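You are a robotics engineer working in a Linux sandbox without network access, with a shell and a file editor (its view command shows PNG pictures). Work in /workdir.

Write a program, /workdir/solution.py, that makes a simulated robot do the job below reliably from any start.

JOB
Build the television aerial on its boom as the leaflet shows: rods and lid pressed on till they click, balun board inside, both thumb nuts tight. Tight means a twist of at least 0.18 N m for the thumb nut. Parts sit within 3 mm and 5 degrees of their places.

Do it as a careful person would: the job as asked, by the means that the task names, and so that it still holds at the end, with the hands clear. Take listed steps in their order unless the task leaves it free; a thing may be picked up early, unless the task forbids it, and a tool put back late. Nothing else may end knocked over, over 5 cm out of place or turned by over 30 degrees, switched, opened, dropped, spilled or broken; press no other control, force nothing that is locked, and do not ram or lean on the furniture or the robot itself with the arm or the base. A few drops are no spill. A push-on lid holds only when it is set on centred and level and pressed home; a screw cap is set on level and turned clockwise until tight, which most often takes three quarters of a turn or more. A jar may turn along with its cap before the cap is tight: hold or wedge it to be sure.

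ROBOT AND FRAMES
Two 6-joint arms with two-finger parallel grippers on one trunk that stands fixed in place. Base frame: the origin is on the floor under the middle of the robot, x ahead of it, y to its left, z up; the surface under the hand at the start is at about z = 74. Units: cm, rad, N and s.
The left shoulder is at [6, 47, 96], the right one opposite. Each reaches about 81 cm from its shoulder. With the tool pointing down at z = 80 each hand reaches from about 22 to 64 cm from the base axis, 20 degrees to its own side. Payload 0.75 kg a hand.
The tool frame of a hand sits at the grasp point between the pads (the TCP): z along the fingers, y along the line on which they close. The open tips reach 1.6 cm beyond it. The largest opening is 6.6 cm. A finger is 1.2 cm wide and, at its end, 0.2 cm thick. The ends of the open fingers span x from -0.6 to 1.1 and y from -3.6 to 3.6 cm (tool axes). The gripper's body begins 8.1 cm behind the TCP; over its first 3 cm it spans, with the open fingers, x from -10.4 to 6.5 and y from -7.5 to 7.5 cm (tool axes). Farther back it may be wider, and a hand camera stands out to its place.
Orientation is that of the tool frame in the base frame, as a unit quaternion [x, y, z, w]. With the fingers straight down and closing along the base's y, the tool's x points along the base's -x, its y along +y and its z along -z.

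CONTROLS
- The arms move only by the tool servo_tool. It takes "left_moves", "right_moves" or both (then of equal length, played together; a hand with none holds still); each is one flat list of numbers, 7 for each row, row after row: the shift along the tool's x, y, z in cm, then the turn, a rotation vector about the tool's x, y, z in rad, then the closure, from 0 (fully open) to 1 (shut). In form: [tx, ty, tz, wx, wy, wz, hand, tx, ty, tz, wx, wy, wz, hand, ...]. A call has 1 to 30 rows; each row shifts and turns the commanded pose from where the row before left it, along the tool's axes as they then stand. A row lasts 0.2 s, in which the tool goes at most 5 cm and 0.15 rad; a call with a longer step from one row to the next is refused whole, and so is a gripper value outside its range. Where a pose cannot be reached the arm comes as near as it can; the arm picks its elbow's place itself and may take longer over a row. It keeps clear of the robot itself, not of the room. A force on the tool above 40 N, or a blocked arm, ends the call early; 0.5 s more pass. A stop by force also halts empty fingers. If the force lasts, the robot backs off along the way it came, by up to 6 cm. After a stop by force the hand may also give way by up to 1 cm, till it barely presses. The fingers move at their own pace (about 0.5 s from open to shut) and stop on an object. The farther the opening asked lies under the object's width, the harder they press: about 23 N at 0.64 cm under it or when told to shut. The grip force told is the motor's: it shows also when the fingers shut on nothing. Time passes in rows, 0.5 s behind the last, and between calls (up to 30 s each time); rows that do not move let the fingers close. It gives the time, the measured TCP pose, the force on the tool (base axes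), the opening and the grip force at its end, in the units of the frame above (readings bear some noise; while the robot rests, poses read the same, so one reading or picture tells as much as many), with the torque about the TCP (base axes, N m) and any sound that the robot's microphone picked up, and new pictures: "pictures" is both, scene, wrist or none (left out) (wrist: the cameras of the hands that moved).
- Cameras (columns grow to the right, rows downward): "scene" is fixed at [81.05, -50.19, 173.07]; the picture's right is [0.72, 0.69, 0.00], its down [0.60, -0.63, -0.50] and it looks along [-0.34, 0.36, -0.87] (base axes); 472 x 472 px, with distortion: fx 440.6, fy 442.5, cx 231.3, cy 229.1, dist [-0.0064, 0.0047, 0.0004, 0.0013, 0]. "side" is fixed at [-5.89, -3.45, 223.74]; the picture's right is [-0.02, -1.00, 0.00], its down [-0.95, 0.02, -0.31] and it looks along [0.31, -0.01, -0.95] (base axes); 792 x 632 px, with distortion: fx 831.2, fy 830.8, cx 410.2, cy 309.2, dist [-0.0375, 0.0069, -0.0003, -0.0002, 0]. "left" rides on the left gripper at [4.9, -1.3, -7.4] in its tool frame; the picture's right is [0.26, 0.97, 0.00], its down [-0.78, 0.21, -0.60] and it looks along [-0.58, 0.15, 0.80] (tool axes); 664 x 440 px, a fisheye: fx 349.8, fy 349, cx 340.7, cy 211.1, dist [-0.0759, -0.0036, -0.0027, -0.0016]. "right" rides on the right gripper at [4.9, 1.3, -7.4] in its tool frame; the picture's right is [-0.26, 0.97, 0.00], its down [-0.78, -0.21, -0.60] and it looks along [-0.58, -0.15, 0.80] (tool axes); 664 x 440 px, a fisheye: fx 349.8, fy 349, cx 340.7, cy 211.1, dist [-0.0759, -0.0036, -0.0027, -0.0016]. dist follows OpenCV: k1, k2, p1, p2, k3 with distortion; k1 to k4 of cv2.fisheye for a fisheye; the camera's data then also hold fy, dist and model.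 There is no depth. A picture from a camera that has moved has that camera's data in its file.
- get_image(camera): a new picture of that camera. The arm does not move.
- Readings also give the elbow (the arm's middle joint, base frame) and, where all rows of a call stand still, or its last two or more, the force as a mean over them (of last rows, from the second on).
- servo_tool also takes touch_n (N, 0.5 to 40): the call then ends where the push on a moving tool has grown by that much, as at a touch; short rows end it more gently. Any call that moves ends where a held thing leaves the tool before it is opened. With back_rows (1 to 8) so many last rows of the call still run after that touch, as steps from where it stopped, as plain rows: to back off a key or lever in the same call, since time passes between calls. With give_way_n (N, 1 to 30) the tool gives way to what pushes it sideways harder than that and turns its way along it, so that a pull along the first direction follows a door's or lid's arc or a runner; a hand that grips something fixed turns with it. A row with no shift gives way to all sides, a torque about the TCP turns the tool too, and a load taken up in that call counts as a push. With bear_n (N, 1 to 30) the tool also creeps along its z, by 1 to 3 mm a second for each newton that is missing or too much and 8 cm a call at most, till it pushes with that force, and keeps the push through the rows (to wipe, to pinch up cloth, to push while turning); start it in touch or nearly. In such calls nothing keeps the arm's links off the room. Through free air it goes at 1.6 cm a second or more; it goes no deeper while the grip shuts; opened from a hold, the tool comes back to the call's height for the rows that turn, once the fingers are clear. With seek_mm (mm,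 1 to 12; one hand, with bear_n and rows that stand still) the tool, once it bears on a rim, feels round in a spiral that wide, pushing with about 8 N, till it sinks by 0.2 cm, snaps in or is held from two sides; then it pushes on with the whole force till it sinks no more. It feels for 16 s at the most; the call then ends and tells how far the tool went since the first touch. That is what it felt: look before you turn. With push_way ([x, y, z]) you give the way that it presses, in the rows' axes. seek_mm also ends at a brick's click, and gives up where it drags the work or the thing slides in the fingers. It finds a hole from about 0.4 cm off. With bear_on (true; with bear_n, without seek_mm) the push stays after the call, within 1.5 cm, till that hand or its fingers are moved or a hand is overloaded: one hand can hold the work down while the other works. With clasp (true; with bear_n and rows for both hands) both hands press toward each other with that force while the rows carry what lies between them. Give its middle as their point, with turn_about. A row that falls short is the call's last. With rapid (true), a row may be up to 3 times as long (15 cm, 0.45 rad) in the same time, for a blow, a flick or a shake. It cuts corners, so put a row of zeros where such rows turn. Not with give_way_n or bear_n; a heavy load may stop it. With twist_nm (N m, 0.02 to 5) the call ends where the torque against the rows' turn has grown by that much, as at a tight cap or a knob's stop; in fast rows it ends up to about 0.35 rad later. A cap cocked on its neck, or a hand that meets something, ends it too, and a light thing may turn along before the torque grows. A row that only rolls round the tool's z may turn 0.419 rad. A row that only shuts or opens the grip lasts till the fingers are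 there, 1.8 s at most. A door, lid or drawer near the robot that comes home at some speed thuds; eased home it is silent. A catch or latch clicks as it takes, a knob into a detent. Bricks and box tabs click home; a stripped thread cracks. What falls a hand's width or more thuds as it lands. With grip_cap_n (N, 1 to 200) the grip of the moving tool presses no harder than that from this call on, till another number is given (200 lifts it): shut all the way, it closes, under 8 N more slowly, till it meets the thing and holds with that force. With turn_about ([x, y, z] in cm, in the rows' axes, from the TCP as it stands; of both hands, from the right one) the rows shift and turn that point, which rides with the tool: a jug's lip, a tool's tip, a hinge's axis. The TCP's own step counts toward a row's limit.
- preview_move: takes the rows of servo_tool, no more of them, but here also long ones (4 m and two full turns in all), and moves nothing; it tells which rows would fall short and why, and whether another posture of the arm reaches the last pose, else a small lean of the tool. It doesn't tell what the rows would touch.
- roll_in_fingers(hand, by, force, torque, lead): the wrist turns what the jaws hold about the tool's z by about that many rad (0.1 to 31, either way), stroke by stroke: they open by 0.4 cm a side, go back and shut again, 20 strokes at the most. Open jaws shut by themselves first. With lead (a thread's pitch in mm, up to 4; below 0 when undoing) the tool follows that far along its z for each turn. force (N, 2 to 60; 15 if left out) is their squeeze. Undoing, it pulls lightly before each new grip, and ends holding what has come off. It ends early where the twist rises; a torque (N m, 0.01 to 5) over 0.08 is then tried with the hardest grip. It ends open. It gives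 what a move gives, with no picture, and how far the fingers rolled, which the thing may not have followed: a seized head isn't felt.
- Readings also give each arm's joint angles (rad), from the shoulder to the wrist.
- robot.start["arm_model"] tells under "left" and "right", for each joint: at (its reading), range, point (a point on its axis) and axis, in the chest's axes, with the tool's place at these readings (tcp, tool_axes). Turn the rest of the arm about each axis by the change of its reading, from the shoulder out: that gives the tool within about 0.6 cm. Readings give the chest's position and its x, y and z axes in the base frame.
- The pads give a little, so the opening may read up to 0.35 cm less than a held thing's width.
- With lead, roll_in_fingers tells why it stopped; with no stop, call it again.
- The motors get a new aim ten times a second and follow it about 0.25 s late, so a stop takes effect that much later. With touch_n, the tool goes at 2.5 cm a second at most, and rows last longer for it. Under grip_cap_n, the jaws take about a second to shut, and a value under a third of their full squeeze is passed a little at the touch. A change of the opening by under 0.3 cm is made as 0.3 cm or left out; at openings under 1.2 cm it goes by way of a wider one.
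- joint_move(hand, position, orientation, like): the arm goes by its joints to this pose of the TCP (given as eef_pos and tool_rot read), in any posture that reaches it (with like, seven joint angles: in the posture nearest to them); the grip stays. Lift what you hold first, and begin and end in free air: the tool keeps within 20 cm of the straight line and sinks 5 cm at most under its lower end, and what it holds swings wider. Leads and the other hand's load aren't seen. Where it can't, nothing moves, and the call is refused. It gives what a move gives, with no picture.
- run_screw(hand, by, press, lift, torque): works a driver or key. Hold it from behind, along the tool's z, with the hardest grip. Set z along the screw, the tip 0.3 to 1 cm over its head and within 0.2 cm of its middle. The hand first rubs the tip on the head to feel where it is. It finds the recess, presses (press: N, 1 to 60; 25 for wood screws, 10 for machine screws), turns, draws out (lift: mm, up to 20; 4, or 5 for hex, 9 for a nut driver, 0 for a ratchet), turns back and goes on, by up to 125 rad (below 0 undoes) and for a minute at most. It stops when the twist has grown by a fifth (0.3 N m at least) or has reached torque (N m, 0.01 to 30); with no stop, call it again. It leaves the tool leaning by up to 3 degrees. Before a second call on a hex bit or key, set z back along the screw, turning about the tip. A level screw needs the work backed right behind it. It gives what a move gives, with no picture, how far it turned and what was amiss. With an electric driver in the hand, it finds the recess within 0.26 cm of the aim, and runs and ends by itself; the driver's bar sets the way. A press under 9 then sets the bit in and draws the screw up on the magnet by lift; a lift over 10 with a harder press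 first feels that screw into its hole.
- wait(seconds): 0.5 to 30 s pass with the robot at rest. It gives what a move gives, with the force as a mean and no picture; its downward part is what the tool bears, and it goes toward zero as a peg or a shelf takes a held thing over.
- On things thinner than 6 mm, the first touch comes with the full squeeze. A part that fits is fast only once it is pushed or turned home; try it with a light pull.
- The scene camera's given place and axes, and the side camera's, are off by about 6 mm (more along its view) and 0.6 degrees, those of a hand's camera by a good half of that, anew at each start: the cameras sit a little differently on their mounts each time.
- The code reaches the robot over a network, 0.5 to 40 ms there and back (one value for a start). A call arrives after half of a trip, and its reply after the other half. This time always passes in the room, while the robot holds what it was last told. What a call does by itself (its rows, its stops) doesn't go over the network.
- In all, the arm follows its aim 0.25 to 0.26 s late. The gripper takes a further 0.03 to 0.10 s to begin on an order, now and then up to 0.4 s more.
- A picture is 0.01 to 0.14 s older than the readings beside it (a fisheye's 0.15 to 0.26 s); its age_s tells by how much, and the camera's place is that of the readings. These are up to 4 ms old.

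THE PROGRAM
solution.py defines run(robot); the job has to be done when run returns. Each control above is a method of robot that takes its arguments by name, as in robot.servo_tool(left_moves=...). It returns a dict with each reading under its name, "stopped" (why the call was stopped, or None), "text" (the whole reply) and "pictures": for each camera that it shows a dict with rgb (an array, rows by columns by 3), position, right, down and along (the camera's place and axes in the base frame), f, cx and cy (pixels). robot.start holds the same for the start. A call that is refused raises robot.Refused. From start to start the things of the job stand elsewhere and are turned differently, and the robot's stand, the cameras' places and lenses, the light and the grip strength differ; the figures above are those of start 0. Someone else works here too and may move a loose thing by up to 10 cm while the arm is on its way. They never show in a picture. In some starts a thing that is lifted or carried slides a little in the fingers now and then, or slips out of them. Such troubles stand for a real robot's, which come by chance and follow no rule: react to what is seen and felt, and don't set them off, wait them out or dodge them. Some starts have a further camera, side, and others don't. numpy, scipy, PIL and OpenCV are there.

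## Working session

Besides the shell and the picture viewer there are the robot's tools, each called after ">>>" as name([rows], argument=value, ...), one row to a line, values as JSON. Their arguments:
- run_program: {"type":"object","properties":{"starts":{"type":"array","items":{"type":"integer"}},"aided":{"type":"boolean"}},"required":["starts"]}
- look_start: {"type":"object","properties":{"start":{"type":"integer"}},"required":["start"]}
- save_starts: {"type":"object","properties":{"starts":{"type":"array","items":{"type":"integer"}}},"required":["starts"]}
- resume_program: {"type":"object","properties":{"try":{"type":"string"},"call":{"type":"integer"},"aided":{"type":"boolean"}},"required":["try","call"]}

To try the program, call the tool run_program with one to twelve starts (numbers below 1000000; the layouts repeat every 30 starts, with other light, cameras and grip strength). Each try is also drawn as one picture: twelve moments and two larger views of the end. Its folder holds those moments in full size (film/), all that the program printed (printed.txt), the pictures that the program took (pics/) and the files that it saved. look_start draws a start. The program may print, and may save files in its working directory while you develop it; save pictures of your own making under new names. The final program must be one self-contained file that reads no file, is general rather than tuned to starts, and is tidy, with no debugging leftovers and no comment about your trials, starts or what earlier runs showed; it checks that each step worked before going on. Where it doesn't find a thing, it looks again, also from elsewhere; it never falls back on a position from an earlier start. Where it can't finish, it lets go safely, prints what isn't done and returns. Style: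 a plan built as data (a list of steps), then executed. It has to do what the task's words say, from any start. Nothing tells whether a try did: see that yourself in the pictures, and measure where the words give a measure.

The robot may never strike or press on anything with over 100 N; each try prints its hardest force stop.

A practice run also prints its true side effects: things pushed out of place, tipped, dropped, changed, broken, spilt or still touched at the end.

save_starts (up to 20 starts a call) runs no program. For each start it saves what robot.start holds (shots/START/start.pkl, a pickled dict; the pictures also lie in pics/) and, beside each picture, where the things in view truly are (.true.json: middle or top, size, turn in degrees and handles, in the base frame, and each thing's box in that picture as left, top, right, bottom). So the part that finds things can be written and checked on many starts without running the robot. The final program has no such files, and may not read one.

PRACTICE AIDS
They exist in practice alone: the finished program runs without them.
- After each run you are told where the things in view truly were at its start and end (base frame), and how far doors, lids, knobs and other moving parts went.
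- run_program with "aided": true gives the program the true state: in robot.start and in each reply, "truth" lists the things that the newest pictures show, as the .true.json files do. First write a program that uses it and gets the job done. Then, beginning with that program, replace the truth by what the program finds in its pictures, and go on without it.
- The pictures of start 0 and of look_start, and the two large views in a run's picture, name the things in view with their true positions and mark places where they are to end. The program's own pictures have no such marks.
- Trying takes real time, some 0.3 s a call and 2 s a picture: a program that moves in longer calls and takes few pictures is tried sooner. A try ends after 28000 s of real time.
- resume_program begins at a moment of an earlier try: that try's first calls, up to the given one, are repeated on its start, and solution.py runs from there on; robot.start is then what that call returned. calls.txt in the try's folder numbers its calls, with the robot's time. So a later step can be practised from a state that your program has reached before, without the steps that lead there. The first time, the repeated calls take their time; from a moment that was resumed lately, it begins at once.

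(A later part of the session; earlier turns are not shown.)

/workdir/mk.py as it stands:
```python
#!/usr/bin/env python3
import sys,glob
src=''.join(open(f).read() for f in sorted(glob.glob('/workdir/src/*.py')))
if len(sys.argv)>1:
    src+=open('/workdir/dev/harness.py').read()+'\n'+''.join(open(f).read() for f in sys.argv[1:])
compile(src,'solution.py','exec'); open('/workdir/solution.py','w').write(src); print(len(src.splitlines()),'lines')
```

```bash
cd /workdir && cat src/j_work.py src/k_run.py
```

```text
# ------------------------------------------------------------------- the work

Step = namedtuple('Step', 'what kind seats fasten')
TIGHT, NUT_MOST_TURN, NUT_GRIP_HEIGHT, NUT_OPENING = 0.18, 56, 3.9, 3.3
PATIENCE = 26


class Builder:
    """Carries out the steps of a plan: looks, plans the carries, does the first one, and looks again."""

    def __init__(self, robot, plan):
        self.robot, self.plan = robot, plan
        self.arms = [Arm(robot, side) for side in ('left', 'right')]
        self.wanted = {kind: sum(len(step.seats) for step in plan if step.kind is kind) for kind in KINDS}
        self.bench, self.active, self.shunned = None, None, []
        self.held, self.hold, self.taken_at = None, None, None

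    # Moving

    def park_pose(self, arm):
        return shifted(DOWN, [30, -arm.sign * 47, 105])

    def travel(self, arm, T, opening=None, space=None, first=()):
        """Takes the tool to T by a free route, which may begin with given postures; the other arm keeps away."""
        if self.active not in (None, arm):
            self.park()
        self.active = arm
        space, end = space or self.bench.space(self.held), arm.joints_for(T)
        load = self.held and (self.held.kind.shape, self.hold)
        width = round(float(arm.width if opening is None else max(opening, 0)), 1)
        if np.isnan(end).any():
            raise Setback('out of reach')
        route = space.route(arm, first[-1] if len(first) else arm.q, end, width, load)
        if route is None:
            raise Setback('no free way')
        if not len(first):
            arm.regain_step()
        if opening is not None:
            arm.closure = 1 - opening / OPENING
        if not arm.follow(list(first) + route, functools.partial(space.speeds, arm, width, load)):
            raise Setback(arm.reply['stopped'] or 'out of reach')

    def park(self):
        if self.active:
            self.travel(self.active, self.park_pose(self.active))
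            self.active = None

    # Finding the parts

    def survey(self):
        """Finds the board, learns each arm's errors from pictures of it, and finds the parts in the same pictures."""
        self.bench, views = Bench(self.robot.start['pictures']['scene']), []
        for arm in self.arms[::-1]:
            self.travel(arm, self.park_pose(arm), OPENING, self.bench.sky)
            self.active = None
        for camera in ('scene', 'side'):
            if self.bench.certainty < 1 and camera in self.robot.start['pictures']:
                other = Bench(self.robot.get_image(camera=camera)['pictures'][camera])
                self.bench = max(self.bench, other, key=lambda bench: bench.certainty)
        for arm in self.arms:
            own = []
            for aside, ahead, heading, distance in SURVEY:
                T = self.bench.vantage(arm, carry(self.bench.board, [arm.sign * aside, ahead, 0]), heading, distance)
                if T is not None:
                    self.travel(arm, T, OPENING, self.bench.sky)
                    own.append(self.bench.picture(arm))
            self.bench.calibrate(arm, own)
            views += own
            self.travel(arm, self.park_pose(arm), OPENING, self.bench.sky)
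            self.active = None
        self.seek_missing(views, self.bench.take_stock(views, self.missing()))

    def missing(self):
        short = {kind: n - sum(p.kind is kind for p in self.bench.parts) for kind, n in self.wanted.items()}
        return {kind: n for kind, n in short.items() if n > 0}

    def seek_missing(self, views, hints, most=16):
        """Looks for parts that are unaccounted for: at the hinted places first, then wherever least has been seen."""
        bench = self.bench
        spots = np.array([(x, y, 0) for x in np.arange(-52, 53, 2) for y in np.arange(-21, 26, 2)], float)
        for shape, T in bench.fixtures:
            spots = spots[shape.depths(carry(inv(T) @ bench.board, spots + 0.5 * Z)).min(1) > 0.5]
        nearness = np.exp(-(norm(spots[:, None] - spots) / 8) ** 2)
        worth = 0.1 + 0.3 ** bench.sightings(views, spots)
        for _ in range(most):
            if not self.missing():
                return
            for rank, hint in enumerate(hints):
                worth += 10 / (1 + rank) * np.exp(-(norm((carry(bench.board, spots) - hint)[:, :2]) / 7) ** 2)
            spot = spots[(nearness @ worth).argmax()]
            target, fresh = carry(bench.board, spot), []
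            arm = min(self.arms, key=lambda a: norm(a.shoulder - target))
            for heading in (-20, 100):
                T = bench.vantage(arm, target, heading, 29)
                if T is not None:
                    self.travel(arm, T, OPENING, bench.sky if bench.sky.clearance(hand_solid(OPENING), arm.tool) > 1 else None)
                    fresh.append(bench.look(arm))
            worth *= 0.3 ** bench.sightings(fresh, spots) * np.where(norm(spots - spot) < 6, 0.3, 1)
            hints = []
            if fresh:
                bench.take_stock(fresh, self.missing(), np.clip(spot[:2] + [[-20], [20]], *WORK_AREA), fallen=True)
        bench.letdowns.clear()

    def clear_doubts(self):
        doubted = [p for p in self.bench.parts if p.doubted]
        self.bench.parts = [p for p in self.bench.parts if not p.doubted]
        self.seek_missing([], [p.T[:3, 3] for p in doubted])

    # Taking and setting down

    def pick(self, part, hop):
        arm, grasp, bench = hop.arm, hop.grasp, self.bench
        space, around, planned = bench.space(), bench.space(part), swung(part.T, grasp) @ grasp.T
        back = planned @ pose(-4.5 * Z)
        if not space.free(arm, arm.joints_for(back[None]), 0.6, grasp.opening):
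            back = back @ pose(2 * Z)
        self.shunned.append((arm, planned))
        self.travel(arm, back, grasp.opening)
        if not bench.place_exactly(part, bench.look(arm)):
            raise Setback(f'the {part.kind.name} is not where it lay')
        T = swung(part.T, grasp) @ grasp.T
        far, turned = gap(planned, T)
        if far > 1.5 or turned > 12 * DEG or not around.free(arm, arm.joints_for(T[None]), 0.05, grasp.opening):
            raise Setback(f'the {part.kind.name} lies differently')
        short = T @ pose(-2.0 * Z)
        if arm.line(short, 2) and arm.settle(short, 0.15, 2) and arm.line(T) and arm.settle(T, tries=4):
            if grasp.skew:
                arm.set_opening(0, grip_cap_n=6)
            arm.set_opening(0, grip_cap_n=200)
            if abs(arm.width - grasp.width + 0.1) < 0.35:
                self.held, self.taken_at = part, T
                self.hold = inv(grasp.T @ exp6(log6(inv(T) @ arm.tool) * [1, 0, 1, 0, 1, 0]))
                self.shunned.pop()
                return
        self.let_go(arm, grasp.opening)
        raise Setback(f'missed the {part.kind.name}')

    def carry_over(self, arm, target, offset):
        """Lifts the held part and brings it near the target; looks at how it is held and where the hand truly is."""
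        part, space = self.held, self.bench.space(self.held)
        shifts = space.lift(arm, arm.tool, round(float(arm.width), 1), (part.kind.shape, self.hold))
        lift = arm.joints_for(shifted(arm.tool, np.outer([1, 2], Z) if shifts is None else shifts))
        self.travel(arm, shifted(target @ inv(self.hold), offset), first=lift[~np.isnan(lift[:, 0])] if arm.in_step else ())
        return self.check_hold(arm)

    def check_hold(self, arm):
        """Looks at the held part; False where it seems to be there but cannot be made out."""
        part = self.held
        if arm.width < 0.3:
            raise Setback(f'the {part.kind.name} has slipped out')
        view = self.bench.picture(arm)
        find = self.bench.find_hold(arm, view, part.kind, self.hold)
        self.hold = find.T if find else self.hold
        part.T = arm.tool @ self.hold
        self.bench.look(arm, view, part)
        return bool(find)

    def let_go(self, arm, opening):
        """Opens the fingers and draws them back."""
        arm.set_opening(opening)
        self.held = None
        arm.line(arm.tool @ pose(-2.5 * Z), 1.5)

    def aim(self, arm, target, opening):
        """The tool's pose that puts the held part, as it is held now, at the target."""
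        T = target @ inv(self.hold)
        if not self.bench.space(self.held).free(arm, arm.joints_for(T[None]), 0, opening):
            raise Setback(f'the {self.held.kind.name} has slid too far in the fingers')
        return T

    def set_down(self, part, hop):
        arm, space = hop.arm, self.bench.space(part)
        way = space.way_out(arm, hop.target @ hop.grasp.T, hop.grasp.width, (part.kind.shape, self.hold))
        offset = 2 * (Z if way is None else way)
        self.carry_over(arm, hop.target, offset)
        T = self.aim(arm, hop.target, hop.grasp.opening)
        if gap(arm.tool, shifted(T, offset))[1] > 4 * DEG:
            arm.line(shifted(T, offset))
        if not arm.line(raised(T, 0.05)):
            raise Setback(f'could not set the {part.kind.name} down')
        part.doubted = not arm.settle(T, 0.15, 2)
        part.T = shifted(hop.target, ((arm.tool @ self.hold)[:3, 3] - hop.target[:3, 3]) * [1, 1, 0])
        part.vetted = False
        self.let_go(arm, hop.grasp.opening)

    def move(self, part, hop):
        self.pick(part, hop)
        self.set_down(part, hop)

    def empty_hand(self, failures):
        """After a setback: sets down what the hand holds, or notes that it is lost.

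        Where that has failed before, the part goes back to where it was taken, or at last straight down."""
        arm, part = self.active, self.held
        if arm.width > 0.3 and failures < 2:
            self.check_hold(arm)
            width, space = round(float(arm.width) + 0.1, 1), self.bench.space(part)
            source = End(part.T, None, (arm, Grasp(inv(self.hold), width, min(width + 1.2, OPENING), 0, None)))
            goals = [End(T, space) for step in self.plan if step.kind is part.kind for T in self.open_seats(step)]
            chain = plan_hops(self.arms, part.kind, [source], goals, space) or plan_harder(self.arms, part.kind, [source], [], space)
            if chain:
                return self.set_down(part, chain.hops[0])
        if arm.width > 0.3 and failures > 3:
            arm.line(raised(arm.tool, BOARD_TOP + 1.5 - arm.tool[2, 3]), 0.5, touch_n=10)
        elif arm.width > 0.3 and gap(arm.tool, self.taken_at)[0] > 1:
            self.travel(arm, raised(self.taken_at, 3))
            short = BOARD_TOP - carry(self.taken_at @ self.hold, part.kind.shape.corners)[:, 2].min()
            arm.line(raised(self.taken_at, np.clip(short, 0.2, 1.5)), 0.8)
        part.T, part.doubted = arm.tool @ self.hold, True
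        self.let_go(arm, min(max(arm.width, 2) + 1.2, OPENING))

    # Fitting

    def height(self, arm, seat):
        return (arm.tool @ self.hold)[2, 3] - seat[2, 3]

    def pass_gate(self, arm, T, seat, gate):
        """Lines the held part up just above where it may catch, and lets it down past there, feeling round if it does."""
        above, below = raised(T, gate + 0.3), raised(T, gate - 0.55)

        def through():
            return self.height(arm, seat) < gate - 0.3

        for radius in (0.22, 0.35):
            if through() or not (arm.line(above) and arm.settle(above, 0.09, 3, self.hold[:3, 3], 0.3)):
                break
            arm.line(below, 0.4, slack=0.13)
            if not through():
                yielded = (arm.tool @ self.hold - T @ self.hold)[:3, 3] * [1, 1, 0]
                circle = carry(turn(Z, np.arange(9) * np.pi / 4), radius * X) - yielded
                arm.follow(arm.joints_for(shifted(below, np.vstack([circle, 0 * X]))), 0.5 * radius)
        return through()

    def lower(self, arm, seat, gates):
        """Lets the held part down past these heights over its seat; where it catches, looks again and tries anew."""
        for attempt in range(3):
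            if attempt and not self.check_hold(arm):
                break
            T = self.aim(arm, seat, round(float(arm.width) + 0.6, 1))
            if all(self.pass_gate(arm, T, seat, gate) for gate in gates):
                return T
            self.back_off(arm, seat)
        raise Setback(f'the {self.held.kind.name} does not go on')

    def back_off(self, arm, seat):
        arm.line(raised(arm.tool, self.held.kind.gates[0] + 1 - self.height(arm, seat)), 0.8)

    def lean_on(self, arm, seat, force):
        arm.press(raised(seat @ inv(self.hold), self.height(arm, seat) - 0.1), force, self.hold[:3, 3])

    def press_till_click(self, arm, seat, forces):
        for force in forces:
            if not arm.clicked:
                self.lean_on(arm, seat, force)
        arm.press(arm.tool, 0, self.hold[:3, 3])
        return arm.clicked

    def take_higher(self, arm):
        """Takes a part that rests on its seat anew, so that the fingertips cannot bear on the seat."""
        T, resting = raised(arm.tool, 0.3), arm.tool @ self.hold
        arm.set_opening(arm.width + 0.7)
        if arm.line(T):
            arm.settle(T)
        arm.set_opening(0)
        self.hold = inv(arm.tool) @ resting

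    def press_on(self, arm, seat):
        """Presses the part on till it clicks."""
        arm.clicked = False
        T = self.lower(arm, seat, self.held.kind.gates)
        if self.height(arm, seat) > 0.3:
            arm.line(raised(T, 0.1), 0.5)
        if not self.press_till_click(arm, seat, (6, 14, 20)) and self.height(arm, seat) < 0.25:
            self.take_higher(arm)
        if not (arm.clicked or self.press_till_click(arm, seat, (14, 23, 32))):
            self.back_off(arm, seat)
            raise Setback(f'the {self.held.kind.name} does not click')

    def rest_on(self, arm, seat):
        """Lets the part down till its seat bears it."""
        T = self.lower(arm, seat, self.held.kind.gates)
        arm.line(raised(T, 0.05), 0.5)
        self.lean_on(arm, seat, 2)
        if self.height(arm, seat) > 0.3:
            self.back_off(arm, seat)
            raise Setback(f'the {self.held.kind.name} does not go home')

    def screw_on(self, arm, seat):
        """Starts the nut on its stud, and turns it down stroke by stroke till it is tight."""
        grip = frame(carry(seat, NUT_GRIP_HEIGHT * Z), (seat @ inv(self.hold))[:3, 1], -Z)
        back, forth = self.bench.space(self.held).sweep(arm, grip, NUT_OPENING)
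        turns = [seat @ turn(Z, -a) for a in (np.clip(forth - 1.2, back, 0), min(forth, 1.2))]
        self.lower(arm, turns[0], NUT.gates)
        for S in turns:
            self.lean_on(arm, S, 2)
        begin, idle = grip @ turn(Z, back), [0.08]
        for _ in range(3):
            if not self.spin_down(arm, begin, forth - back, idle):
                break
            if self.tighten(arm, begin, forth - back, np.median(idle)):
                return
        self.back_off(arm, seat)
        raise Setback('the thumb nut does not get tight')

    @staticmethod
    def regrip(arm, begin, within):
        """Lets go of the nut, rolls back to where a stroke begins, and takes it anew."""
        arm.set_opening(NUT_OPENING)
        arm.regain_step()
        arm.roll(arm.sign * (arm.joints_for(begin)[5] - arm.command[5]))
        arm.settle(begin, within, 3, upright=0.4)
        arm.set_opening(0)

    def spin_down(self, arm, begin, stroke, idle):
        """Turns the nut till it meets its seat, and notes the twist that the joint reads while it runs free."""
        for turned in np.arange(0, NUT_MOST_TURN, max(stroke, 0.5)):
            self.regrip(arm, begin, 0.15 if turned else 0.1)
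            if not arm.roll(stroke, 0.4 if turned + stroke < 27 else 0.2, twist_nm=0.1):
                return True
            idle.append(arm.twist)
        return False

    def tighten(self, arm, begin, stroke, idle):
        """Turns on in small steps till the twist is well over the mark, or the fingers slip with enough of it."""
        self.regrip(arm, begin, 0.1)
        twists = []
        for _ in range(min(16, int(stroke / 0.05))):
            arm.roll(0.05)
            twists.append(arm.twist - idle)
            if sum(twists[-2:]) / 2 > TIGHT + 0.11:
                break
        return sum(twists[-3:]) / 3 > TIGHT + 0.03

    def fit_on(self, part, hop, fasten):
        """Takes the part, fastens it on its seat, and checks that it has stayed there."""
        arm, seat, name = hop.arm, hop.target, part.kind.name
        self.pick(part, hop)
        self.shunned.append((arm, seat @ hop.grasp.T))
        if not self.carry_over(arm, seat, (part.kind.gates[0] + 1) * Z):
            raise Setback(f'cannot make out how the {name} is held')
        fasten(self, arm, seat)
        part.T = seat
        self.let_go(arm, min(hop.grasp.width + 0.8, OPENING))
        find = self.bench.find_on_seat(part, self.bench.look(arm, held=part), seat)
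        if find.fill < 0.3:
            part.doubted = True
            raise Setback(f'the {name} has not stayed in its place')
        far, turned = gap(seat @ pose(part.kind.shape.centre), find.T @ pose(part.kind.shape.centre))
        if fasten is Builder.rest_on and convincing(find) and (far > 0.35 or turned > 5 * DEG):
            part.T = find.T
            raise Setback(f'the {name} sits askew')
        part.fitted = True
        self.shunned.pop()

    def press_again(self, arm):
        """After a pop near this arm: presses the clipped parts once more, till the one that has come loose clicks."""
        clipped = [step.kind for step in self.plan if step.fasten is Builder.press_on]
        for part in sorted((p for p in self.bench.parts if p.fitted and p.kind in clipped), key=lambda p: gap(p.T, arm.tool)[0]):
            seat = End(part.T, self.bench.space(part))
            chain = plan_hops(self.arms, part.kind, [seat], [seat], seat.around)
            if chain and len(chain.hops) == 1:
                hop = chain.hops[0]
                self.pick(part, hop)
                hop.arm.clicked = False
                clicked, part.T = self.press_till_click(hop.arm, seat.T, (6, 14, 20)), seat.T
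                self.let_go(hop.arm, min(hop.grasp.width + 0.8, OPENING))
                if clicked:
                    break
        arm.popped = False

    # Steps

    def seats(self, step):
        return [self.bench.board @ pose(seat) for seat in step.seats]

    def open_seats(self, step):
        return [T for T in self.seats(step)
                if not any(p.fitted and p.kind is step.kind and gap(p.T, T)[0] < 1 for p in self.bench.parts)]

    def early_hop(self, part):
        """A carry that the part needs now, because the aerial would stand in the way by the time of its turn; or None."""
        bench, kind = self.bench, part.kind
        last = max(k for k, step in enumerate(self.plan) if step.kind is kind)
        built = [(step.kind.shape, T) for step in self.plan[:last] for T in self.seats(step)]
        seats = self.open_seats(self.plan[last])
        goals = [End(T, Space(bench.board, bench.fixtures + built)) for T in seats]
        built += [(kind.shape, T) for T in self.seats(self.plan[last]) if len(seats) > 1]
        gone = [p for p in bench.loose() if p.kind not in [step.kind for step in self.plan[last + 1:]]]
        then = bench.space(part, *gone, more=built)
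        late = plan_hops(self.arms, kind, [End(part.T, then)], goals, then)
        if late and late.cost < 11.5 * len(late.hops) + 3:
            return None
        source, now = End(part.T, bench.space(part)), bench.space(part, more=built)
        early = plan_harder(self.arms, kind, [source], goals, now, self.shunned)
        if early and len(early.hops) > 1:
            return early.hops[0] if not late or early.cost < late.cost - 3 else None
        aside = None if late else plan_harder(self.arms, kind, [source], [], now, self.shunned)
        return aside and aside.hops[0]

    def look_ahead(self):
        """Moves the loose parts that would get out of reach to where they can be had later."""
        def distance(part):
            return abs(carry(inv(self.bench.board), part.T[:3, 3])[1])

        for part in sorted(self.bench.loose(), key=distance, reverse=True):
            if not part.vetted:
                hop = self.early_hop(part)
                if hop:
                    self.move(part, hop)
                part.vetted = True

    def best_chain(self, step, *ignored):
        bench, loose = self.bench, self.bench.loose(step.kind)
        space = bench.space(*ignored, *loose if len(loose) == 1 else ())
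        return loose and (plan_hops if ignored else plan_harder)(
            self.arms, step.kind, [End(p.T, bench.space(p, *ignored)) for p in loose],
            [End(T, space) for T in self.open_seats(step)], space, self.shunned)

    def make_room(self, step):
        """Moves aside a part that keeps the hands from the step's parts, their seats or a place in between."""
        bench = self.bench
        spots = np.array([T[:3, 3] for T in [p.T for p in bench.loose(step.kind)] + self.open_seats(step)])
        others = [p for p in bench.loose() if p.kind is not step.kind]
        for part in sorted(others, key=lambda p: norm(carry(p.T, p.kind.shape.cloud)[:, None] - spots).min()):
            chain = self.best_chain(step, part)
            if chain:
                needed = [thing for hop in chain.hops for T in (hop.source, hop.target)
                          for thing in ((step.kind.shape, T), (hand_solid(hop.grasp.opening), T @ hop.grasp.T))]
                source = End(part.T, bench.space(part))
                aside = plan_harder(self.arms, part.kind, [source], [], bench.space(more=needed), self.shunned)
                if aside:
                    self.move(part, aside.hops[0])
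                    part.vetted = True
                    return
        for part in bench.loose(step.kind):
            part.doubted = True
        raise Setback(f'no way to bring a {step.kind.name} to its place')

    def advance(self, step):
        """Does the first carry of the best chain that brings one more of the step's parts to its seat."""
        chain = self.best_chain(step)
        if not chain:
            return self.make_room(step)
        part, hop = self.bench.loose(step.kind)[chain.first], chain.hops[0]
        if len(chain.hops) > 1:
            self.move(part, hop)
            part.vetted = True
        else:
            self.fit_on(part, hop, step.fasten)

    def complete(self, step):
        """Works at a step till all its seats are filled, or till too many carries and setbacks have come without a gain."""
        effort, stuck = Counter(), 0
        while (left := len(self.open_seats(step))) and effort[left] < PATIENCE:
            effort[left] += 1
            try:
                if self.held:
                    stuck += 1
                    self.empty_hand(stuck - 1)
                stuck = 0
                for arm in self.arms:
                    if arm.popped:
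                        self.press_again(arm)
                self.clear_doubts()
                self.look_ahead()
                self.advance(step)
            except Setback as setback:
                print(f'{step.what}: {setback}')
                effort[left] += 1
        return not left

    def withdraw(self):
        """Lets go of whatever is held, and takes the hands clear."""
        for failures in (2, 4):
            try:
                if self.held:
                    self.empty_hand(failures)
                return self.park()
            except Setback as setback:
                print(f'withdrawing: {setback}')
        self.active.line(raised(self.active.tool, 12))


PLAN = [
    Step('press on the four short rods', SHORT_ROD, [(x, 0, 7.4) for x in HOLES[:4]], Builder.press_on),
    Step('press on the four long rods', LONG_ROD, [(x, 0, 7.4) for x in HOLES[4:]], Builder.press_on),
    Step('set the dipole on its stud', DIPOLE, [(12.55, 0, 7.5)], Builder.rest_on),
    Step("tighten the dipole's thumb nut", NUT, [(STUDS[0], 0, 9.3)], Builder.screw_on),
    Step('lay the balun board in', BALUN, [(12.55, 0, 9.25)], Builder.rest_on),
    Step('press on the lid', LID, [(12.55, 0, 9.6)], Builder.press_on),
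    Step('set the reflector on its stud', REFLECTOR, [(21.4, 0, 3.25)], Builder.rest_on),
    Step("tighten the reflector's thumb nut", NUT, [(STUDS[1], 0, 9.3)], Builder.screw_on),
]


def run(robot):
    builder = Builder(robot, PLAN)
    builder.survey()
    while left := [step for step in PLAN if builder.open_seats(step)]:
        if not builder.complete(left[0]):
            print('Not done:', '; '.join(step.what for step in left))
            break
    builder.withdraw()
```

```bash
cd /workdir && sed -n 18,62p src/g_plan.py; cat dev/harness.py dev/main.py dev/x_chaos.py; cat /tmp/i.py; cat dev/dr.sh dev/sum.sh; ls old; ls tries 2>/dev/null | tail -20; ls
```

```text
    return np.where((np.abs(p) < BOARD_SIZE / 2).all(-1), on_foot * high[2], -BOARD_THICK)


class Space:
    """The room that the table, the wall, the board and the given things (shape, pose) leave."""

    def __init__(self, board, things):
        self.board, self.back = board, inv(board)
        self.cloud = np.vstack([carry(board, BOARD.edge)] + [carry(T, shape.cloud) for shape, T in things])

    def clearance(self, body, T, floor=True, most=1.5):
        p = carry(self.back @ T, body.corners)
        above = (p[:, 2] - ground(p)).min() + 0.15 if floor else most
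        return min(above, TABLE_END - p[:, 0].max(), body.clearance((self.cloud - T[:3, 3]) @ T[:3, :3], most))

    def arm_clearance(self, arm, q, T, width, most=1.5):
        hand, wrist = hand_solid(width), T[:3, 3] - HAND_LENGTH * T[:3, 2]
        room = self.clearance(hand, T, most=most)
        if wrist[2] < BOARD_TOP + 24:
            forearm, p = arm.links(q)[2][:3, 3] - wrist, self.cloud - wrist
            room = min(room, norm(p - np.outer(np.clip(p @ forearm / FOREARM ** 2, 0, 1), forearm)).min() - 4.5)
        if min(T[0, 3], wrist[0]) < 36 and T[2, 3] < 95:
            room = min(room, ROBOT_BODY.clearance(np.vstack(carry(np.array([T, arm.forward(q)]), hand.cloud)), most + 1) - 0.8)
        return room

    def rooms(self, arm, q, T, width, load, most=1.5):
        """The room around the arm, and around its load (shape, pose in the tool's frame)."""
        return np.array([self.arm_clearance(arm, q, T, width, most),
                         self.clearance(load[0], T @ load[1], most=most) if load else most])

    def free(self, arm, q, need, width, load=None):
        """Whether the arm and its load have the needed room in all these postures."""
        if np.isnan(q).any():
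            return False
        tools, need = arm.tool_at(q), np.broadcast_to(need, (len(q), 2))
        return all((self.rooms(arm, q[i], tools[i], width, load, max(*need[i], 0) + 0.1) > need[i]).all()
                   for i in sorted(range(len(q)), key=lambda i: (i + 2) % 5))

    def speeds(self, arm, width, load, q):
        """How fast (cm a row) these postures may be passed: the less room, the slower."""
        rooms = [self.rooms(arm, joints, T, width, load, 4).min() for joints, T in zip(q, arm.tool_at(q))]
        return np.clip(1.3 * np.array(rooms), 1.4, FULL_SPEED)

    def ways_out(self, arm, T):
        home = unit((arm.shoulder - T[:3, 3]) * [1, 1, 0])


# ---- development harness
import pickle, time, io, os, traceback
np.set_printoptions(suppress=True, linewidth=200, precision=2)
class Rec:
    """robot proxy that logs every call"""
    def __init__(s, robot):
        s._r = robot; s.start = robot.start; s.Refused = robot.Refused; s.log = [dict(call='start', args={}, r=robot.start, notes=[])]; s.offset = 0; s.states = {}; s.limit = 2600
    def __getattr__(s, name):
        f = getattr(s._r, name)
        def g(**kw):
            if s.log[-1]['r'].get('t', 0) > s.limit: raise SystemExit('time cap')
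            t = time.time(); r = f(**kw); s.log.append(dict(call=name, args=kw, r=r, notes=[], real=time.time() - t)); return r
        return g
    @property
    def n(s): return s.offset + len(s.log) - 1
    def note(s, **kw): s.log[-1]['notes'].append(kw)
    def say(s, *a): s.note(say=' '.join(str(x) for x in a))
    def save(s):
        L = []
        for e in s.log:
            r = dict(e['r']); 
            if r.get('pictures'): r['pictures'] = {k: dict(p, rgb=cv2.imencode('.png', p['rgb'])[1]) for k, p in r['pictures'].items()}
            L.append(dict(e, r=r))
        pickle.dump(L, open('log.pkl', 'wb')); pickle.dump(s.states, open('states.pkl', 'wb'))
        with open('trace.txt', 'w') as f:
            for i, e in enumerate(s.log):
                r = e['r']
                if r.get('stopped'): f.write('%d %.0f STOP %s\n' % (i + s.offset, r.get('t', 0), r['stopped']))
                for k in r:
                    if 'sound' in k or 'hear' in k: f.write('%d %.0f SOUND %s %s\n' % (i + s.offset, r.get('t', 0), k, r[k]))
                for n in e['notes']:
                    if 'say' in n: f.write('%d %.0f %s\n' % (i + s.offset, r.get('t', 0), n['say']))
REC = None
KIND = {k.name: k for k in KINDS}
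def snapshot(b):
    return pickle.loads(pickle.dumps(dict(arms=[{k: v for k, v in a.__dict__.items() if k not in ('robot', 'reply')} for a in b.arms], board=b.bench.board, leaflet=b.bench.fixtures[1][1],
        parts=[dict(p.__dict__, kind=p.kind.name) for p in b.bench.parts], active=b.active and b.arms.index(b.active),
        held=b.held and b.bench.parts.index(b.held), hold=b.hold, taken_at=b.taken_at)))
def make_bench(board, leaflet=None):
    b = Bench.__new__(Bench); leaflet = board @ pose([0, 22, -.8]) if leaflet is None else leaflet
    b.letdowns = []; b.board, b.parts, b.certainty, b.fixtures, b.sky = board, [], 1, [(BOOM, board), (LEAFLET, leaflet)], Space(raised(board, 12.5), [(LEAFLET, raised(leaflet, 8))])
    return b
def restore(robot, s):
    b = Builder.__new__(Builder); b.robot, b.plan, b.shunned = robot, PLAN, []
    b.wanted = {kind: sum(len(step.seats) for step in PLAN if step.kind is kind) for kind in KINDS}
    b.arms = []
    for d in s['arms']:
        a = Arm.__new__(Arm); a.popped = False; a.__dict__.update(pickle.loads(pickle.dumps(d))); a.robot, a.reply = robot, getattr(robot, 'start', None); b.arms.append(a)
    b.bench = make_bench(s['board'], s.get('leaflet'))
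    for d in s['parts']:
        p = Part(KIND[d['kind']], d['T']); p.__dict__.update(dict(d, kind=p.kind)); b.bench.parts.append(p)
    b.active = None if s['active'] is None else b.arms[s['active']]
    b.held = None if s['held'] is None else b.bench.parts[s['held']]; b.hold = s['hold']; b.taken_at = s.get('taken_at')
    return b
def hook(cls, name, before=None, after=None):
    static = isinstance(cls.__dict__[name], staticmethod); f = getattr(cls, name)
    def g(*a, **kw):
        c = before(*a, **kw) if before and REC else None
        r = f(*a, **kw)
        if after and REC: after(r, c, *a, **kw)
        return r
    setattr(cls, name, staticmethod(g) if static else g)
def mm(d): return '[%s|%s]' % (' '.join('%.1f' % (10 * x) for x in d[:3]), ' '.join('%.1f' % (x / DEG) for x in d[3:]))
def lean(T): return int(angle(T[:3, 2], -Z) / DEG)
def keep(b, **kw): REC.states[REC.n] = dict(snapshot(b), **kw)
def _pick(b, part, hop): REC.say('PICK', part.kind.name, hop.arm.side, 'at', part.T[:2, 3].round(), 'lean', lean(part.T @ hop.grasp.T), lean(hop.target @ hop.grasp.T), 'w', hop.grasp.width, 'to', hop.target[:3, 3].round())
def _reg(r, c, bench, arm, view, others=(), seed=0):
    if others: REC.note(view=arm.side, camera=view.camera, things=[(p.kind.name, p.T) for p in bench.parts], board=bench.board, leaflet=bench.fixtures[1][1], seat=arm.seat, q=view.q); d = log6(inv(c) @ view.camera); (norm(d[:3]) > .3 or norm(d[3:]) > .6 * DEG) and REC.say('  reg', int(r), mm(d))
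def _exact(r, c, bench, part, view):
    f = refine(part.kind, part.T, [view], bench.board, bench.things(part)); REC.note(part=(part.kind.name, part.T)); REC.say('  exact', r, mm(log6(inv(c) @ part.T)), 'sup %.2f fill %.2f n %d' % (f.support, f.fill, f.edges))
def _hold(r, c, bench, arm, view, kind, hold):
    REC.note(hold=(kind.name, hold if r is None else r.T), hold0=hold); REC.say('  hold', None if r is None else mm(log6(inv(pose(FINGERTIP)) @ r.T @ inv(hold) @ pose(FINGERTIP))) + ' sup %.2f fill %.2f n %d' % (r.support, r.fill, r.edges), 'w', arm.width)
def _settle(r, c, arm, T, *a, **k): REC.note(settle=(REC.n - c, log6(inv(T) @ arm.tool)))
hook(Builder, 'pick', _pick); hook(Builder, 'advance', lambda b, step: keep(b, at='advance'))
hook(Builder, 'check_hold', lambda b, arm: keep(b, at='hold'))
hook(Bench, 'register', lambda bench, arm, view, *a, **k: arm.camera_at(view.q), _reg)
hook(Bench, 'place_exactly', lambda bench, part, view: part.T, _exact); hook(Bench, 'find_hold', None, _hold)
hook(Arm, 'settle', lambda *a, **k: REC.n, _settle)
hook(Bench, 'take_stock', None, lambda r, c, bench, *a, **k: REC.say('stock', len(bench.parts)))
hook(Bench, 'calibrate', None, lambda r, c, bench, arm, views: REC.say('calibrated', arm.side, int(r), len(views), arm.error[:3], arm.error[ZEROS] / DEG))
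def _where(b, arm, seat): return mm(log6(inv(seat) @ arm.tool @ b.hold))
hook(Builder, 'pass_gate', lambda *a: REC.n, lambda r, c, b, arm, T, seat, gate: REC.say('gate' if r else 'CAUGHT', REC.n - c, _where(b, arm, seat), arm.force))
hook(Builder, 'lean_on', None, lambda r, c, b, arm, seat, force: REC.say('press', force, _where(b, arm, seat), arm.reply[arm.side + '_mean force']))
hook(Bench, 'find_on_seat', None, lambda r, c, bench, part, view, seat: REC.say('FITTED', mm(log6(inv(seat) @ r.T)), np.round(r[1:], 2)))
hook(Space, 'sweep', None, lambda r, c, *a: REC.say('sweep', np.round(r, 1)))
hook(Builder, 'spin_down', None, lambda r, c, b, arm, begin, stroke, idle: REC.say('stroke stop', r, '%.0f' % (len(idle) * stroke), arm.twist.round(2)))
def _tight(r, c, b, arm, begin, stroke, idle):
    REC.say('twists', r, '%.2f' % idle, np.round([abs(np.dot(e['r'][arm.side + '_wrist_torque'], arm.read_pose(e['r'])[:3, 2])) - idle for e in REC.log[c:]][-8:], 2))
hook(Builder, 'tighten', lambda *a: len(REC.log), _tight)
_print = print
def print(*a):
    REC.say(*a) if REC else _print(*a)
def harness(robot, main, resume=None):
    global REC
    REC = Rec(robot)
    try:
        if resume:
            REC.offset = resume[1]; main(restore(REC, pickle.load(open('/workdir/runs/%s/states.pkl' % resume[0], 'rb'))[resume[1]]))
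        else: main(REC)
    except BaseException: REC.say(traceback.format_exc()); _print(traceback.format_exc()[-600:])
    finally: REC.save()
_run = run
def run(robot): harness(robot, _run)
# full job, with parts let fall near their seats now and then
_carry_over = Builder.carry_over
def carry_over(self, arm, target, offset):
    kind = self.held.kind
    if target[2, 3] > BOARD_TOP + 3 and carry(inv(self.bench.board), target[:3, 3])[1] ** 2 < .01 and CHAOS.get(kind, 0) > 0:
        CHAOS[kind] -= 1
        if CHAOS[kind] == 0:
            d = np.r_[RND.normal(size=2) * RND.choice([.3, 2.5]), RND.uniform(1.5, 4)]
            _carry_over(self, arm, target, offset + d); REC.say('DROP', kind.name, d)
            arm.set_opening(OPENING); arm.line(raised(arm.tool, 5), 3); arm.set_opening(0)
            raise Setback('dropped on purpose')
    return _carry_over(self, arm, target, offset)
Builder.carry_over = carry_over
_run = run
def main(robot):
    global CHAOS, RND
    RND = np.random.default_rng(int(abs(sum(robot.start['left_eef_pos'])) * 100)); robot.limit = 3200
    CHAOS = {KINDS[k]: int(RND.integers(1, 1 + sum(len(s.seats) for s in PLAN if s.kind is KINDS[k]))) for k in RND.choice(7, 4, replace=False)}
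    _run(robot)
def run(robot): harness(robot, main)
exec(open('/workdir/dev/lib.py').read())
for a in sys.argv[1:]:
    run,k=a.split(':'); S=pickle.load(open('/workdir/runs/%s/states.pkl'%run,'rb')); k=int(k)
    _print(run,[(j,S[j]['at']) for j in S if abs(j-k)<12]); b=restore(None,S[k]); arm,part=b.active,b.held; part.T=arm.tool@b.hold
    width, space = round(float(arm.width) + 0.1, 1), b.bench.space(part); load=(part.kind.shape,b.hold)
    source = End(part.T, None, (arm, Grasp(inv(b.hold), width, min(width + 1.2, OPENING), 0, None)))
    goals = [End(T, space) for step in b.plan if step.kind is part.kind for T in b.open_seats(step)]
    chain = plan_hops(b.arms, part.kind, [source], goals, space) or plan_harder(b.arms, part.kind, [source], [], space)
    hop=chain.hops[0]; _print([(h.arm.side,h.target[:3,3].round(),lean(h.target@h.grasp.T)) for h in chain.hops])
    _print('start q',arm.q,'rooms',space.rooms(arm,arm.q,arm.tool,width,load),'way',space.way_out(arm,arm.tool,width,load),'lift',space.lift(arm,arm.tool,width,load))
    way = space.way_out(arm, hop.target @ hop.grasp.T, hop.grasp.width, load); T=shifted(hop.target@inv(b.hold),2*(Z if way is None else way)); q=arm.joints_for(T)
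    _print('end q',q,'rooms',space.rooms(arm,q,T,width,load),'way',way)
    sh=space.lift(arm,arm.tool,width,load); lift=arm.joints_for(shifted(arm.tool,np.outer([1,2],Z) if sh is None else sh))
    for st in (arm.q,lift[-1]):
        t=time.time(); r=space.route(arm,st,q,width,load); _print('route',r and len(r),'%.1f s'%(time.time()-t))
    for way in space.ways_out(arm,arm.tool):
        P=shifted(arm.tool,np.outer([1,2,3,6,9,12,18],way)); Q=arm.joints_for(P)
        _print(way,[None if np.isnan(x).any() else tuple(float(v) for v in space.rooms(arm,x,p,width,load).round(1)) for x,p in zip(Q,P)])
export OMP_NUM_THREADS=1; cd /workdir; echo "$@" | tr ' ' '\n' | xargs -P 2 -n 1 python3 dev/dry.py 2>&1 | sort -n
for d in /workdir/runs/$1*; do echo "== $(basename $d) picks $(grep -c PICK $d/trace.txt) caught $(grep -c CAUGHT $d/trace.txt) press $(grep -c 'press [0-9]' $d/trace.txt)"; grep -v "PICK\|  hold \[\|  exact True\|  reg\|gate [0-9]\|CAUGHT\|press [0-9]\|FITTED\|SOUND heard snap\|calibrated\|sweep\|STOP.*twist\|stroke stop" $d/trace.txt | cut -c1-160 | awk '!/stock/ || NR>1' | head -${2:-14}; done
src_023
src_025
src_027
src_028
src_030
src_032
crops.py
dev
mk.py
mont.py
old
pics
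runs
shots
solution.py
src
start0
survey.py
survey.txt
survey2.py
```

```bash
cd /workdir && ./mk.py && cat dev/sub.py dev/lib.py dev/dry.py && cat dev/bdrop.py && sh dev/sum.sh 032_start125 60
```

```text
2282 lines
def sub(f,*pairs):
    f='/workdir/'+(f if '/' in f else 'src/'+f); s=open(f).read()
    for a,b in zip(pairs[::2],pairs[1::2]):
        assert a in s,(f,a); s=s.replace(a,b)
    open(f,'w').write(s)
def between(f,a,b,new):
    f='/workdir/'+(f if '/' in f else 'src/'+f); s=open(f).read(); i=s.index(a); j=s.index(b,i) if b else len(s)
    open(f,'w').write(s[:i]+new+s[j:])

def edit(p,*pairs):
    p=__import__('glob').glob('/workdir/src/%s_*.py'%p)[0] if len(p)==1 else p
    s=open(p).read()
    for a,b in pairs:
        if isinstance(a,tuple):
            i=s.index(a[0]); j=s.index(a[1],i) if a[1] else len(s); s=s[:i]+b+s[j:]
        else:
            assert s.count(a)==1,(p,a,s.count(a)); s=s.replace(a,b)
    open(p,'w').write(s)
import sys,glob,json; sys.path.append('/workdir')
for _f in sorted(glob.glob(__import__('os').environ.get('SRC','/workdir/src')+'/*.py'))+['/workdir/dev/harness.py']: exec(compile(open(_f).read(),_f,'exec'))
from mont import mont
def loadlog(run):
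    L=pickle.load(open((glob.glob('/workdir/runs/%s/log.pkl'%run) or glob.glob('/workdir/runs/%s*/log.pkl'%run))[0],'rb'))
    for e in L:
        for p in (e['r'].get('pictures') or {}).values():
            if p['rgb'].ndim<3: p['rgb']=cv2.imdecode(p['rgb'],1)
    return L
def loadstart(k): return pickle.load(open('/workdir/shots/%d/start.pkl'%k,'rb'))
def truth(k):
    T={}
    for c in('scene','side','left','right'):
        for t in json.load(open('/workdir/shots/%d/pics/000_%s.true.json'%(k%30,c)))['things']: T[json.dumps({a:b for a,b in t.items() if 'box' not in a},sort_keys=True)]=t
    return list(T.values())
def big(rgb,s=2,g=0.75): return cv2.resize((255*(rgb[:,:,::-1]/255.)**g).astype(np.uint8),None,fx=s,fy=s,interpolation=cv2.INTER_CUBIC)
def dots(im,uv,s,col=(0,255,0),r=6):
    for u in (np.asarray(uv)+0.5)*s-0.5:
        if np.abs(u).max()<5000: cv2.circle(im,(int(round(u[0]*8)),int(round(u[1]*8))),r,col,-1,cv2.LINE_AA,3)
    return im
def commands(L):
    """per entry: side, q before, q after, command before, command after, rows"""
    K={s:Kinematics(L[0]['r'],s) for s in('left','right')}; C={s:K[s].read_pose(L[0]['r']) for s in K}; Q={s:K[s].inverse(C[s]) for s in K}; out=[]
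    for i,e in enumerate(L):
        for s in K:
            c0=K[s].inverse(C[s]); n=0
            if e['call']=='joint_move' and e['args']['hand']==s: C[s]=pose(e['args']['position'],Rotation.from_quat(e['args']['orientation']).as_matrix()); n=-1
            elif s+'_moves' in e['args']:
                for r in np.reshape(e['args'][s+'_moves'],(-1,7)): C[s]=C[s]@exp6(r[:6]); n+=1
            if n:
                q=K[s].inverse(K[s].read_pose(e['r'])); out.append(dict(i=i,side=s,q0=Q[s],q=q,c0=c0,c=K[s].inverse(C[s]),n=n,F=e['r'][s+'_ft_force'],M=e['r'][s+'_wrist_torque'],K=K[s])); Q[s]=q
    return out
def logviews(L):
    out=[]
    for p,e in zip(L,L[1:]):
        for n in e['notes']:
            if 'view' in n:
                s=n['view']; v=View(e['r']['pictures'][s]); v.side=s; v.width=p['r'][s+'_width']; v.reply=p['r']; v.wild=n.get('wild'); out.append(v)
    return out
def overlay(v,things,s=1.0,g=0.7,col=(0,255,0),im=None,camera=None):
    if im is None: im=big(v.rgb,s,g)
    cam=Belief(v.camera if camera is None else camera); S=[Sight(v,cam,sh,Belief(T)) for sh,T in things]
    for x in S: dots(im,edge_points(x,S)[3],s,col)
    return im
def shown(e,s=1.0,g=0.75,crop=None,things=True):
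    """overlay of what the program believed in a logged picture"""
    N={}
    for n in e['notes']: N.update(n)
    side=N.get('view') or list(e['r']['pictures'])[0]; v=View(e['r']['pictures'][side]); im=big(v.rgb,s,g)
    if 'camera' in N and things:
        th=[(BOARD,N['board']),(BOOM,N['board'])]+[(KIND[k].shape,T) for k,T in N['things'] if not('hold' in N and norm(T[:3,3]-N['camera'][:3,3])<14 and k==N['hold'][0] and T[2,3]>76.3)]
        overlay(v,th,s,im=im,camera=N['camera'])
        if 'part' in N: overlay(v,[(KIND[N['part'][0]].shape,N['part'][1])],s,col=(0,255,255),im=im,camera=N['camera'])
        if 'hold' in N: overlay(v,[(KIND[N['hold'][0]].shape,N['hold'][1])],s,col=(255,0,255),im=im,camera=N['seat'])
    if crop: im=im[int(crop[1]*s):int(crop[3]*s),int(crop[0]*s):int(crop[2]*s)]
    return im
# dry run: kinematic robot, true layout, perfect perception
__name__='x'; exec(open('/workdir/dev/plantest.py').read())
class Robot:
    class Refused(Exception): pass
    def __init__(s,k):
        s.start=loadstart(k); s.r=dict(s.start); s.K={h:Kinematics(s.start,h) for h in('left','right')}; s.T={h:s.K[h].read_pose(s.start) for h in s.K}; s.t=0; s.w={h:6.6 for h in s.K}
    def rep(s):
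        r=dict(s.r,t=s.t,heard='snap',**{h+'_mean force':[0,0,0] for h in s.T})
        for h in s.T:
            q=s.K[h].inverse(s.T[h]); q=q+SAG*s.K[h].loads(q); T=s.K[h].forward(q); r[h+'_width']=s.w[h]
            r[h+'_eef_pos']=T[:3,3].tolist(); r[h+'_tool_rot']=Rotation.from_matrix(T[:3,:3]).as_quat().tolist(); r[h+'_joint angles']=np.insert(q,2,0).tolist()
        return r
    def servo_tool(s,**kw):
        for h in s.T:
            if h+'_moves' in kw:
                R=np.reshape(kw[h+'_moves'],(-1,7)); assert 0<len(R)<=30 and np.isfinite(R).all(); s.t+=0.2*len(R)+0.5
                for r in R: assert np.linalg.norm(r[:3])<=5 and (np.linalg.norm(r[3:6])<=0.15 or norm(r[:5])==0) and 0<=r[6]<=1,r; s.T[h]=s.T[h]@exp6(r[:6])
                s.w[h]=max(6.6*(1-r[6]),W[0] if r[6]==1 else 0)
        s.n=getattr(s,'n',0)+(abs(R[:,5].sum()) if 'twist_nm' in kw else 0); r=s.rep()
        if s.n>40: s.n=0; r['stopped']='twist'
        for h in s.T: r[h+'_wrist_torque']=[0,0,.4 if len(R)==1 else .07]
        return r
    def joint_move(s,hand,position,orientation,like=None): s.T[hand]=pose(position,Rotation.from_quat(orientation).as_matrix()); s.t+=.7; return dict(s.rep(),stopped=None)
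    def roll_in_fingers(s,**kw): return s.rep()
    def get_image(s,camera): return dict(pictures={camera:s.start['pictures'][camera]})
refine=lambda kind,T,*a,**k:Find(T,1,1,1); H=[]; FRICTION=FRICTION*0; BINDING=BINDING*0; W=[0]
hook(Builder,'pick'); _p=Builder.pick
def pick(b,part,hop): H.append(part.kind.name[0]+hop.arm.side[0].upper()+'%d%d'%(lean(part.T@hop.grasp.T)/10+.5,lean(hop.target@hop.grasp.T)/10+.5)+('m' if hop.grasp.width<1 else '')+('s%d'%round(hop.grasp.skew/DEG) if hop.grasp.skew else '')+('*' if hop.target[2,3]>78 else '')); W[0]=hop.grasp.width; _p(b,part,hop)
Builder.pick=pick
_mr=Builder.make_room
def mr(b,step): pickle.dump(snapshot(b),open('/tmp/stuck%d.pkl'%k,'wb')); H.append('ROOM'); return _mr(b,step)
Builder.make_room=mr
Bench.calibrate=lambda *a:0; Bench.picture=staticmethod(lambda arm:arm.stand_still()); Bench.look=lambda s,arm,view=None,held=None:view or arm.stand_still(); Bench.sightings=lambda s,v,spots:0*spots[:,0]; Bench.place_exactly=lambda *a:True; Bench.find_hold=staticmethod(lambda arm,view,kind,hold:Find(hold,1,1,1)); Bench.find_on_seat=lambda s,part,view,seat:Find(seat,1,100,1)
GONE=[]; _cd=Builder.clear_doubts
def cd(b): GONE.extend(p for p in b.bench.parts if p.doubted); _cd(b)
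Builder.clear_doubts=cd
_rt=Space.route
def rt(s,arm,a,b,w,load=None,slack=1.5):
    r=_rt(s,arm,a,b,w,load,slack)
    if load and r and slack==1.5:
        q=np.vstack([postures_between(u,v,2) for u,v in zip([a]+r,r)]); k=s.brink(load,arm.tool_at(q)); e=s.brink(load,arm.tool_at(np.array([a,b]))).max()
        if k.max()>e+1.6: H.append('BRINK%.0f/%.0f'%(k.max(),e))
    return r
Space.route=rt
_fb,_fl=find_board,find_leaflet
for k in map(int,sys.argv[1:]):
    B,P=layout(k); B0=_fb(View(loadstart(k)['pictures']['scene']))[0]; find_board=lambda v:(B,1); find_leaflet=lambda v,b:(B@inv(B0)@_fl(v,B0)[0],1)
    def stock(s,*a): s.parts=s.parts+GONE[:] if s.parts else [Part(p[0],p[1]) for p in P]; [setattr(p,'doubted',False) for p in GONE]; GONE.clear(); return []
    Bench.take_stock=stock; r=Robot(k); t=time.time(); out=[]; print=lambda *a:out.append(' '.join(map(str,a))) if isinstance(a[0],str) and a[0] not in('seen','above','down','below','press','FITTED','at','rolled','felt','stroke stop','twists','sweep') else 0
    run(r); _print(k,'sim %.0f cpu %.0f'%(r.t,time.time()-t),len(H),' '.join(H),[o[:90] for o in out[:3]+out[3:][-1:]],flush=True); H.clear()
# bdrop.py [k ...] : benchmark of finding dropped parts
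exec(open('/workdir/dev/lib.py').read())
CASES = pickle.load(open('/workdir/dev/cases.pkl', 'rb'))
def setup(c):
    tb = next(t for v in c['views'] for t in v['truth'] if t['name'] == 'blue job board')
    c['fix'] = shifted(turn(Z, tb['yaw'] * DEG), np.array(tb['centre']) + .4 * Z) @ inv(c['board'])
    views = []
    for d in c['views']:
        p = dict(d['p']); p['rgb'] = cv2.imdecode(p['rgb'], 1); v = View(p); v.camera = d['camera']; v.opening = d['opening']
        class A: seat = d['seat']
        Bench.mask_fingers(A, v); v.discount(c['board']); views.append(v)
    bench = make_bench(c['board'], c['leaflet']); bench.parts = [Part(KIND[k], T) for k, T in c['things']]
    return bench, views, KIND[c['kind']], np.clip(np.array([c['x'], 0]) + [[-20], [20]], *WORK_AREA)
def judge(c, kind, T):
    T = c['fix'] @ T; m = carry(T, kind.shape.centre); t = min(c['truth'], key=lambda t: norm(t['centre'] - m))
    return norm(t['centre'] - m), angle(T[:3, 2], Z) / DEG - t['tilt'], t
def crop(v, kind, T, at, label, R=110):
    im = overlay(v, [(kind.shape, T)] if T is not None else [], 1.0, col=(0, 255, 255))
    u = v.pixels(carry(inv(v.camera), np.array(at, float))[None])[0].astype(int)
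    im = np.pad(im, ((400, 400), (400, 400), (0, 0))); u = np.clip(u + 400, R, np.array(im.shape[1::-1]) - R)
    im = im[u[1] - R:u[1] + R, u[0] - R:u[0] + R].copy(); cv2.putText(im, label, (3, 14), 0, .45, (255, 255, 255), 1); return im
if __name__ == '__main__':
    ims = []
    for k in [int(a) for a in sys.argv[1:]] or range(len(CASES)):
        c = CASES[k]; bench, views, kind, patch = setup(c); n = len(bench.parts); known = bench.things(); t0 = time.time()
        hints = bench.take_stock(views, {kind: 1}, patch, True); t0 = time.time() - t0
        if len(bench.parts) > n:
            T = bench.parts[-1].T; far, tilt, t = judge(c, kind, T); f = refine(kind, T, views, bench.board, known, level=False, jolt=NO_JOLT)
            _print(k, kind.name, '%.0fs' % t0, 'ok ' if far < .6 and (abs(tilt) < 12) else 'BAD', 'far %.1f tilt %.0f' % (far, tilt), np.round(f[1:], 2), 'true', t['centre'], t['tilt'], flush=True)
            if far < .6 and ground(carry(inv(bench.board) @ T, kind.shape.centre)) + {'reflector': 5.5}.get(kind.name, 2.6) < carry(inv(bench.board) @ T, kind.shape.centre)[2]:
                S = pickle.load(open('/workdir/runs/%s/states.pkl' % c['run'], 'rb')); b = restore(None, S[max(S)]); b.bench = bench; part = bench.parts[-1]
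                space = bench.space(part); t0 = time.time(); ch = plan_harder(b.arms, kind, [End(T, space)], [], space)
                _print('       plan', ch and ('%.1f' % ch.cost, [(h.arm.side, h.grasp.width, h.grasp.penalty, lean(h.source @ h.grasp.T)) for h in ch.hops]), '%.0fs' % (time.time() - t0))
        else:
            T = None; t = c['truth'][-1]; _print(k, kind.name, '%.0fs' % t0, 'NONE', len(hints), 'true', [(t['centre'], t['tilt']) for t in c['truth']], flush=True)
        ims += [crop(v, kind, T, carry(inv(c['fix']), np.array(t['centre'])), str(k)) for v in views]
    mont(ims[:48], '/workdir/pics/m.png', 8)
== 032_start125 picks 44 caught 0 press 19
120 304 DROP short rod [-4.76 -1.59  3.82]
123 308 press on the four short rods: dropped on purpose
129 321 stock 14
271 601 DROP long rod [ 0.21 -0.17  2.06]
274 606 press on the four long rods: dropped on purpose
280 617 stock 14
485 1031 DROP dipole [0.61 2.04 2.04]
488 1035 set the dipole on its stud: dropped on purpose
494 1045 stock 14
497 1070   exact False [0.0 0.0 0.0|0.0 0.0 0.0] sup 0.07 fill 0.50 n 332
497 1070 set the dipole on its stud: the dipole is not where it lay
501 1085 stock 13
506 1106 stock 13
511 1126 stock 14
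528 1183   exact False [0.0 0.0 0.0|0.0 0.0 0.0] sup 0.08 fill 0.30 n 382
528 1183 set the dipole on its stud: the dipole is not where it lay
532 1198 stock 14
618 1383 STOP stopped in row 19 (right hand): the torque grew by the amount asked; the commanded pose is now the measured one
634 1397 twists True 0.08 [0.2  0.25 0.26 0.19 0.14 0.24 0.29 0.37]
662 1459 DROP balun board [-0.17 -0.01  3.19]
665 1464 lay the balun board in: dropped on purpose
671 1475 stock 13
676 1492 stock 13
681 1506 stock 13
686 1524 stock 13
690 1538 stock 13
695 1554 stock 13
700 1574 stock 13
705 1593 stock 13
710 1608 stock 13
714 1620 stock 13
719 1641 stock 14
722 1662   exact False [0.0 0.0 0.0|0.0 0.0 0.0] sup 0.28 fill 0.26 n 111
722 1662 lay the balun board in: the balun board is not where it lay
727 1678 stock 13
731 1692 stock 13
736 1707 stock 14
738 1720   exact False [0.0 0.0 0.0|0.0 0.0 0.0] sup 0.19 fill 0.18 n 107
738 1720 lay the balun board in: the balun board is not where it lay
742 1731 stock 13
747 1747 stock 14
747 1747 lay the balun board in: no way to bring a balun board to its place
751 1780 stock 13
756 1799 stock 13
760 1819 stock 13
764 1839 stock 13
769 1854 stock 13
773 1869 stock 13
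778 1888 stock 13
782 1903 stock 13
787 1919 stock 13
792 1935 stock 13
798 1958 stock 13
803 1976 stock 14
806 1995   exact False [0.0 0.0 0.0|0.0 0.0 0.0] sup 0.01 fill 0.13 n 126
806 1995 lay the balun board in: the balun board is not where it lay
810 2010 stock 13
815 2026 stock 13
820 2045 stock 13
825 2059 stock 13
```

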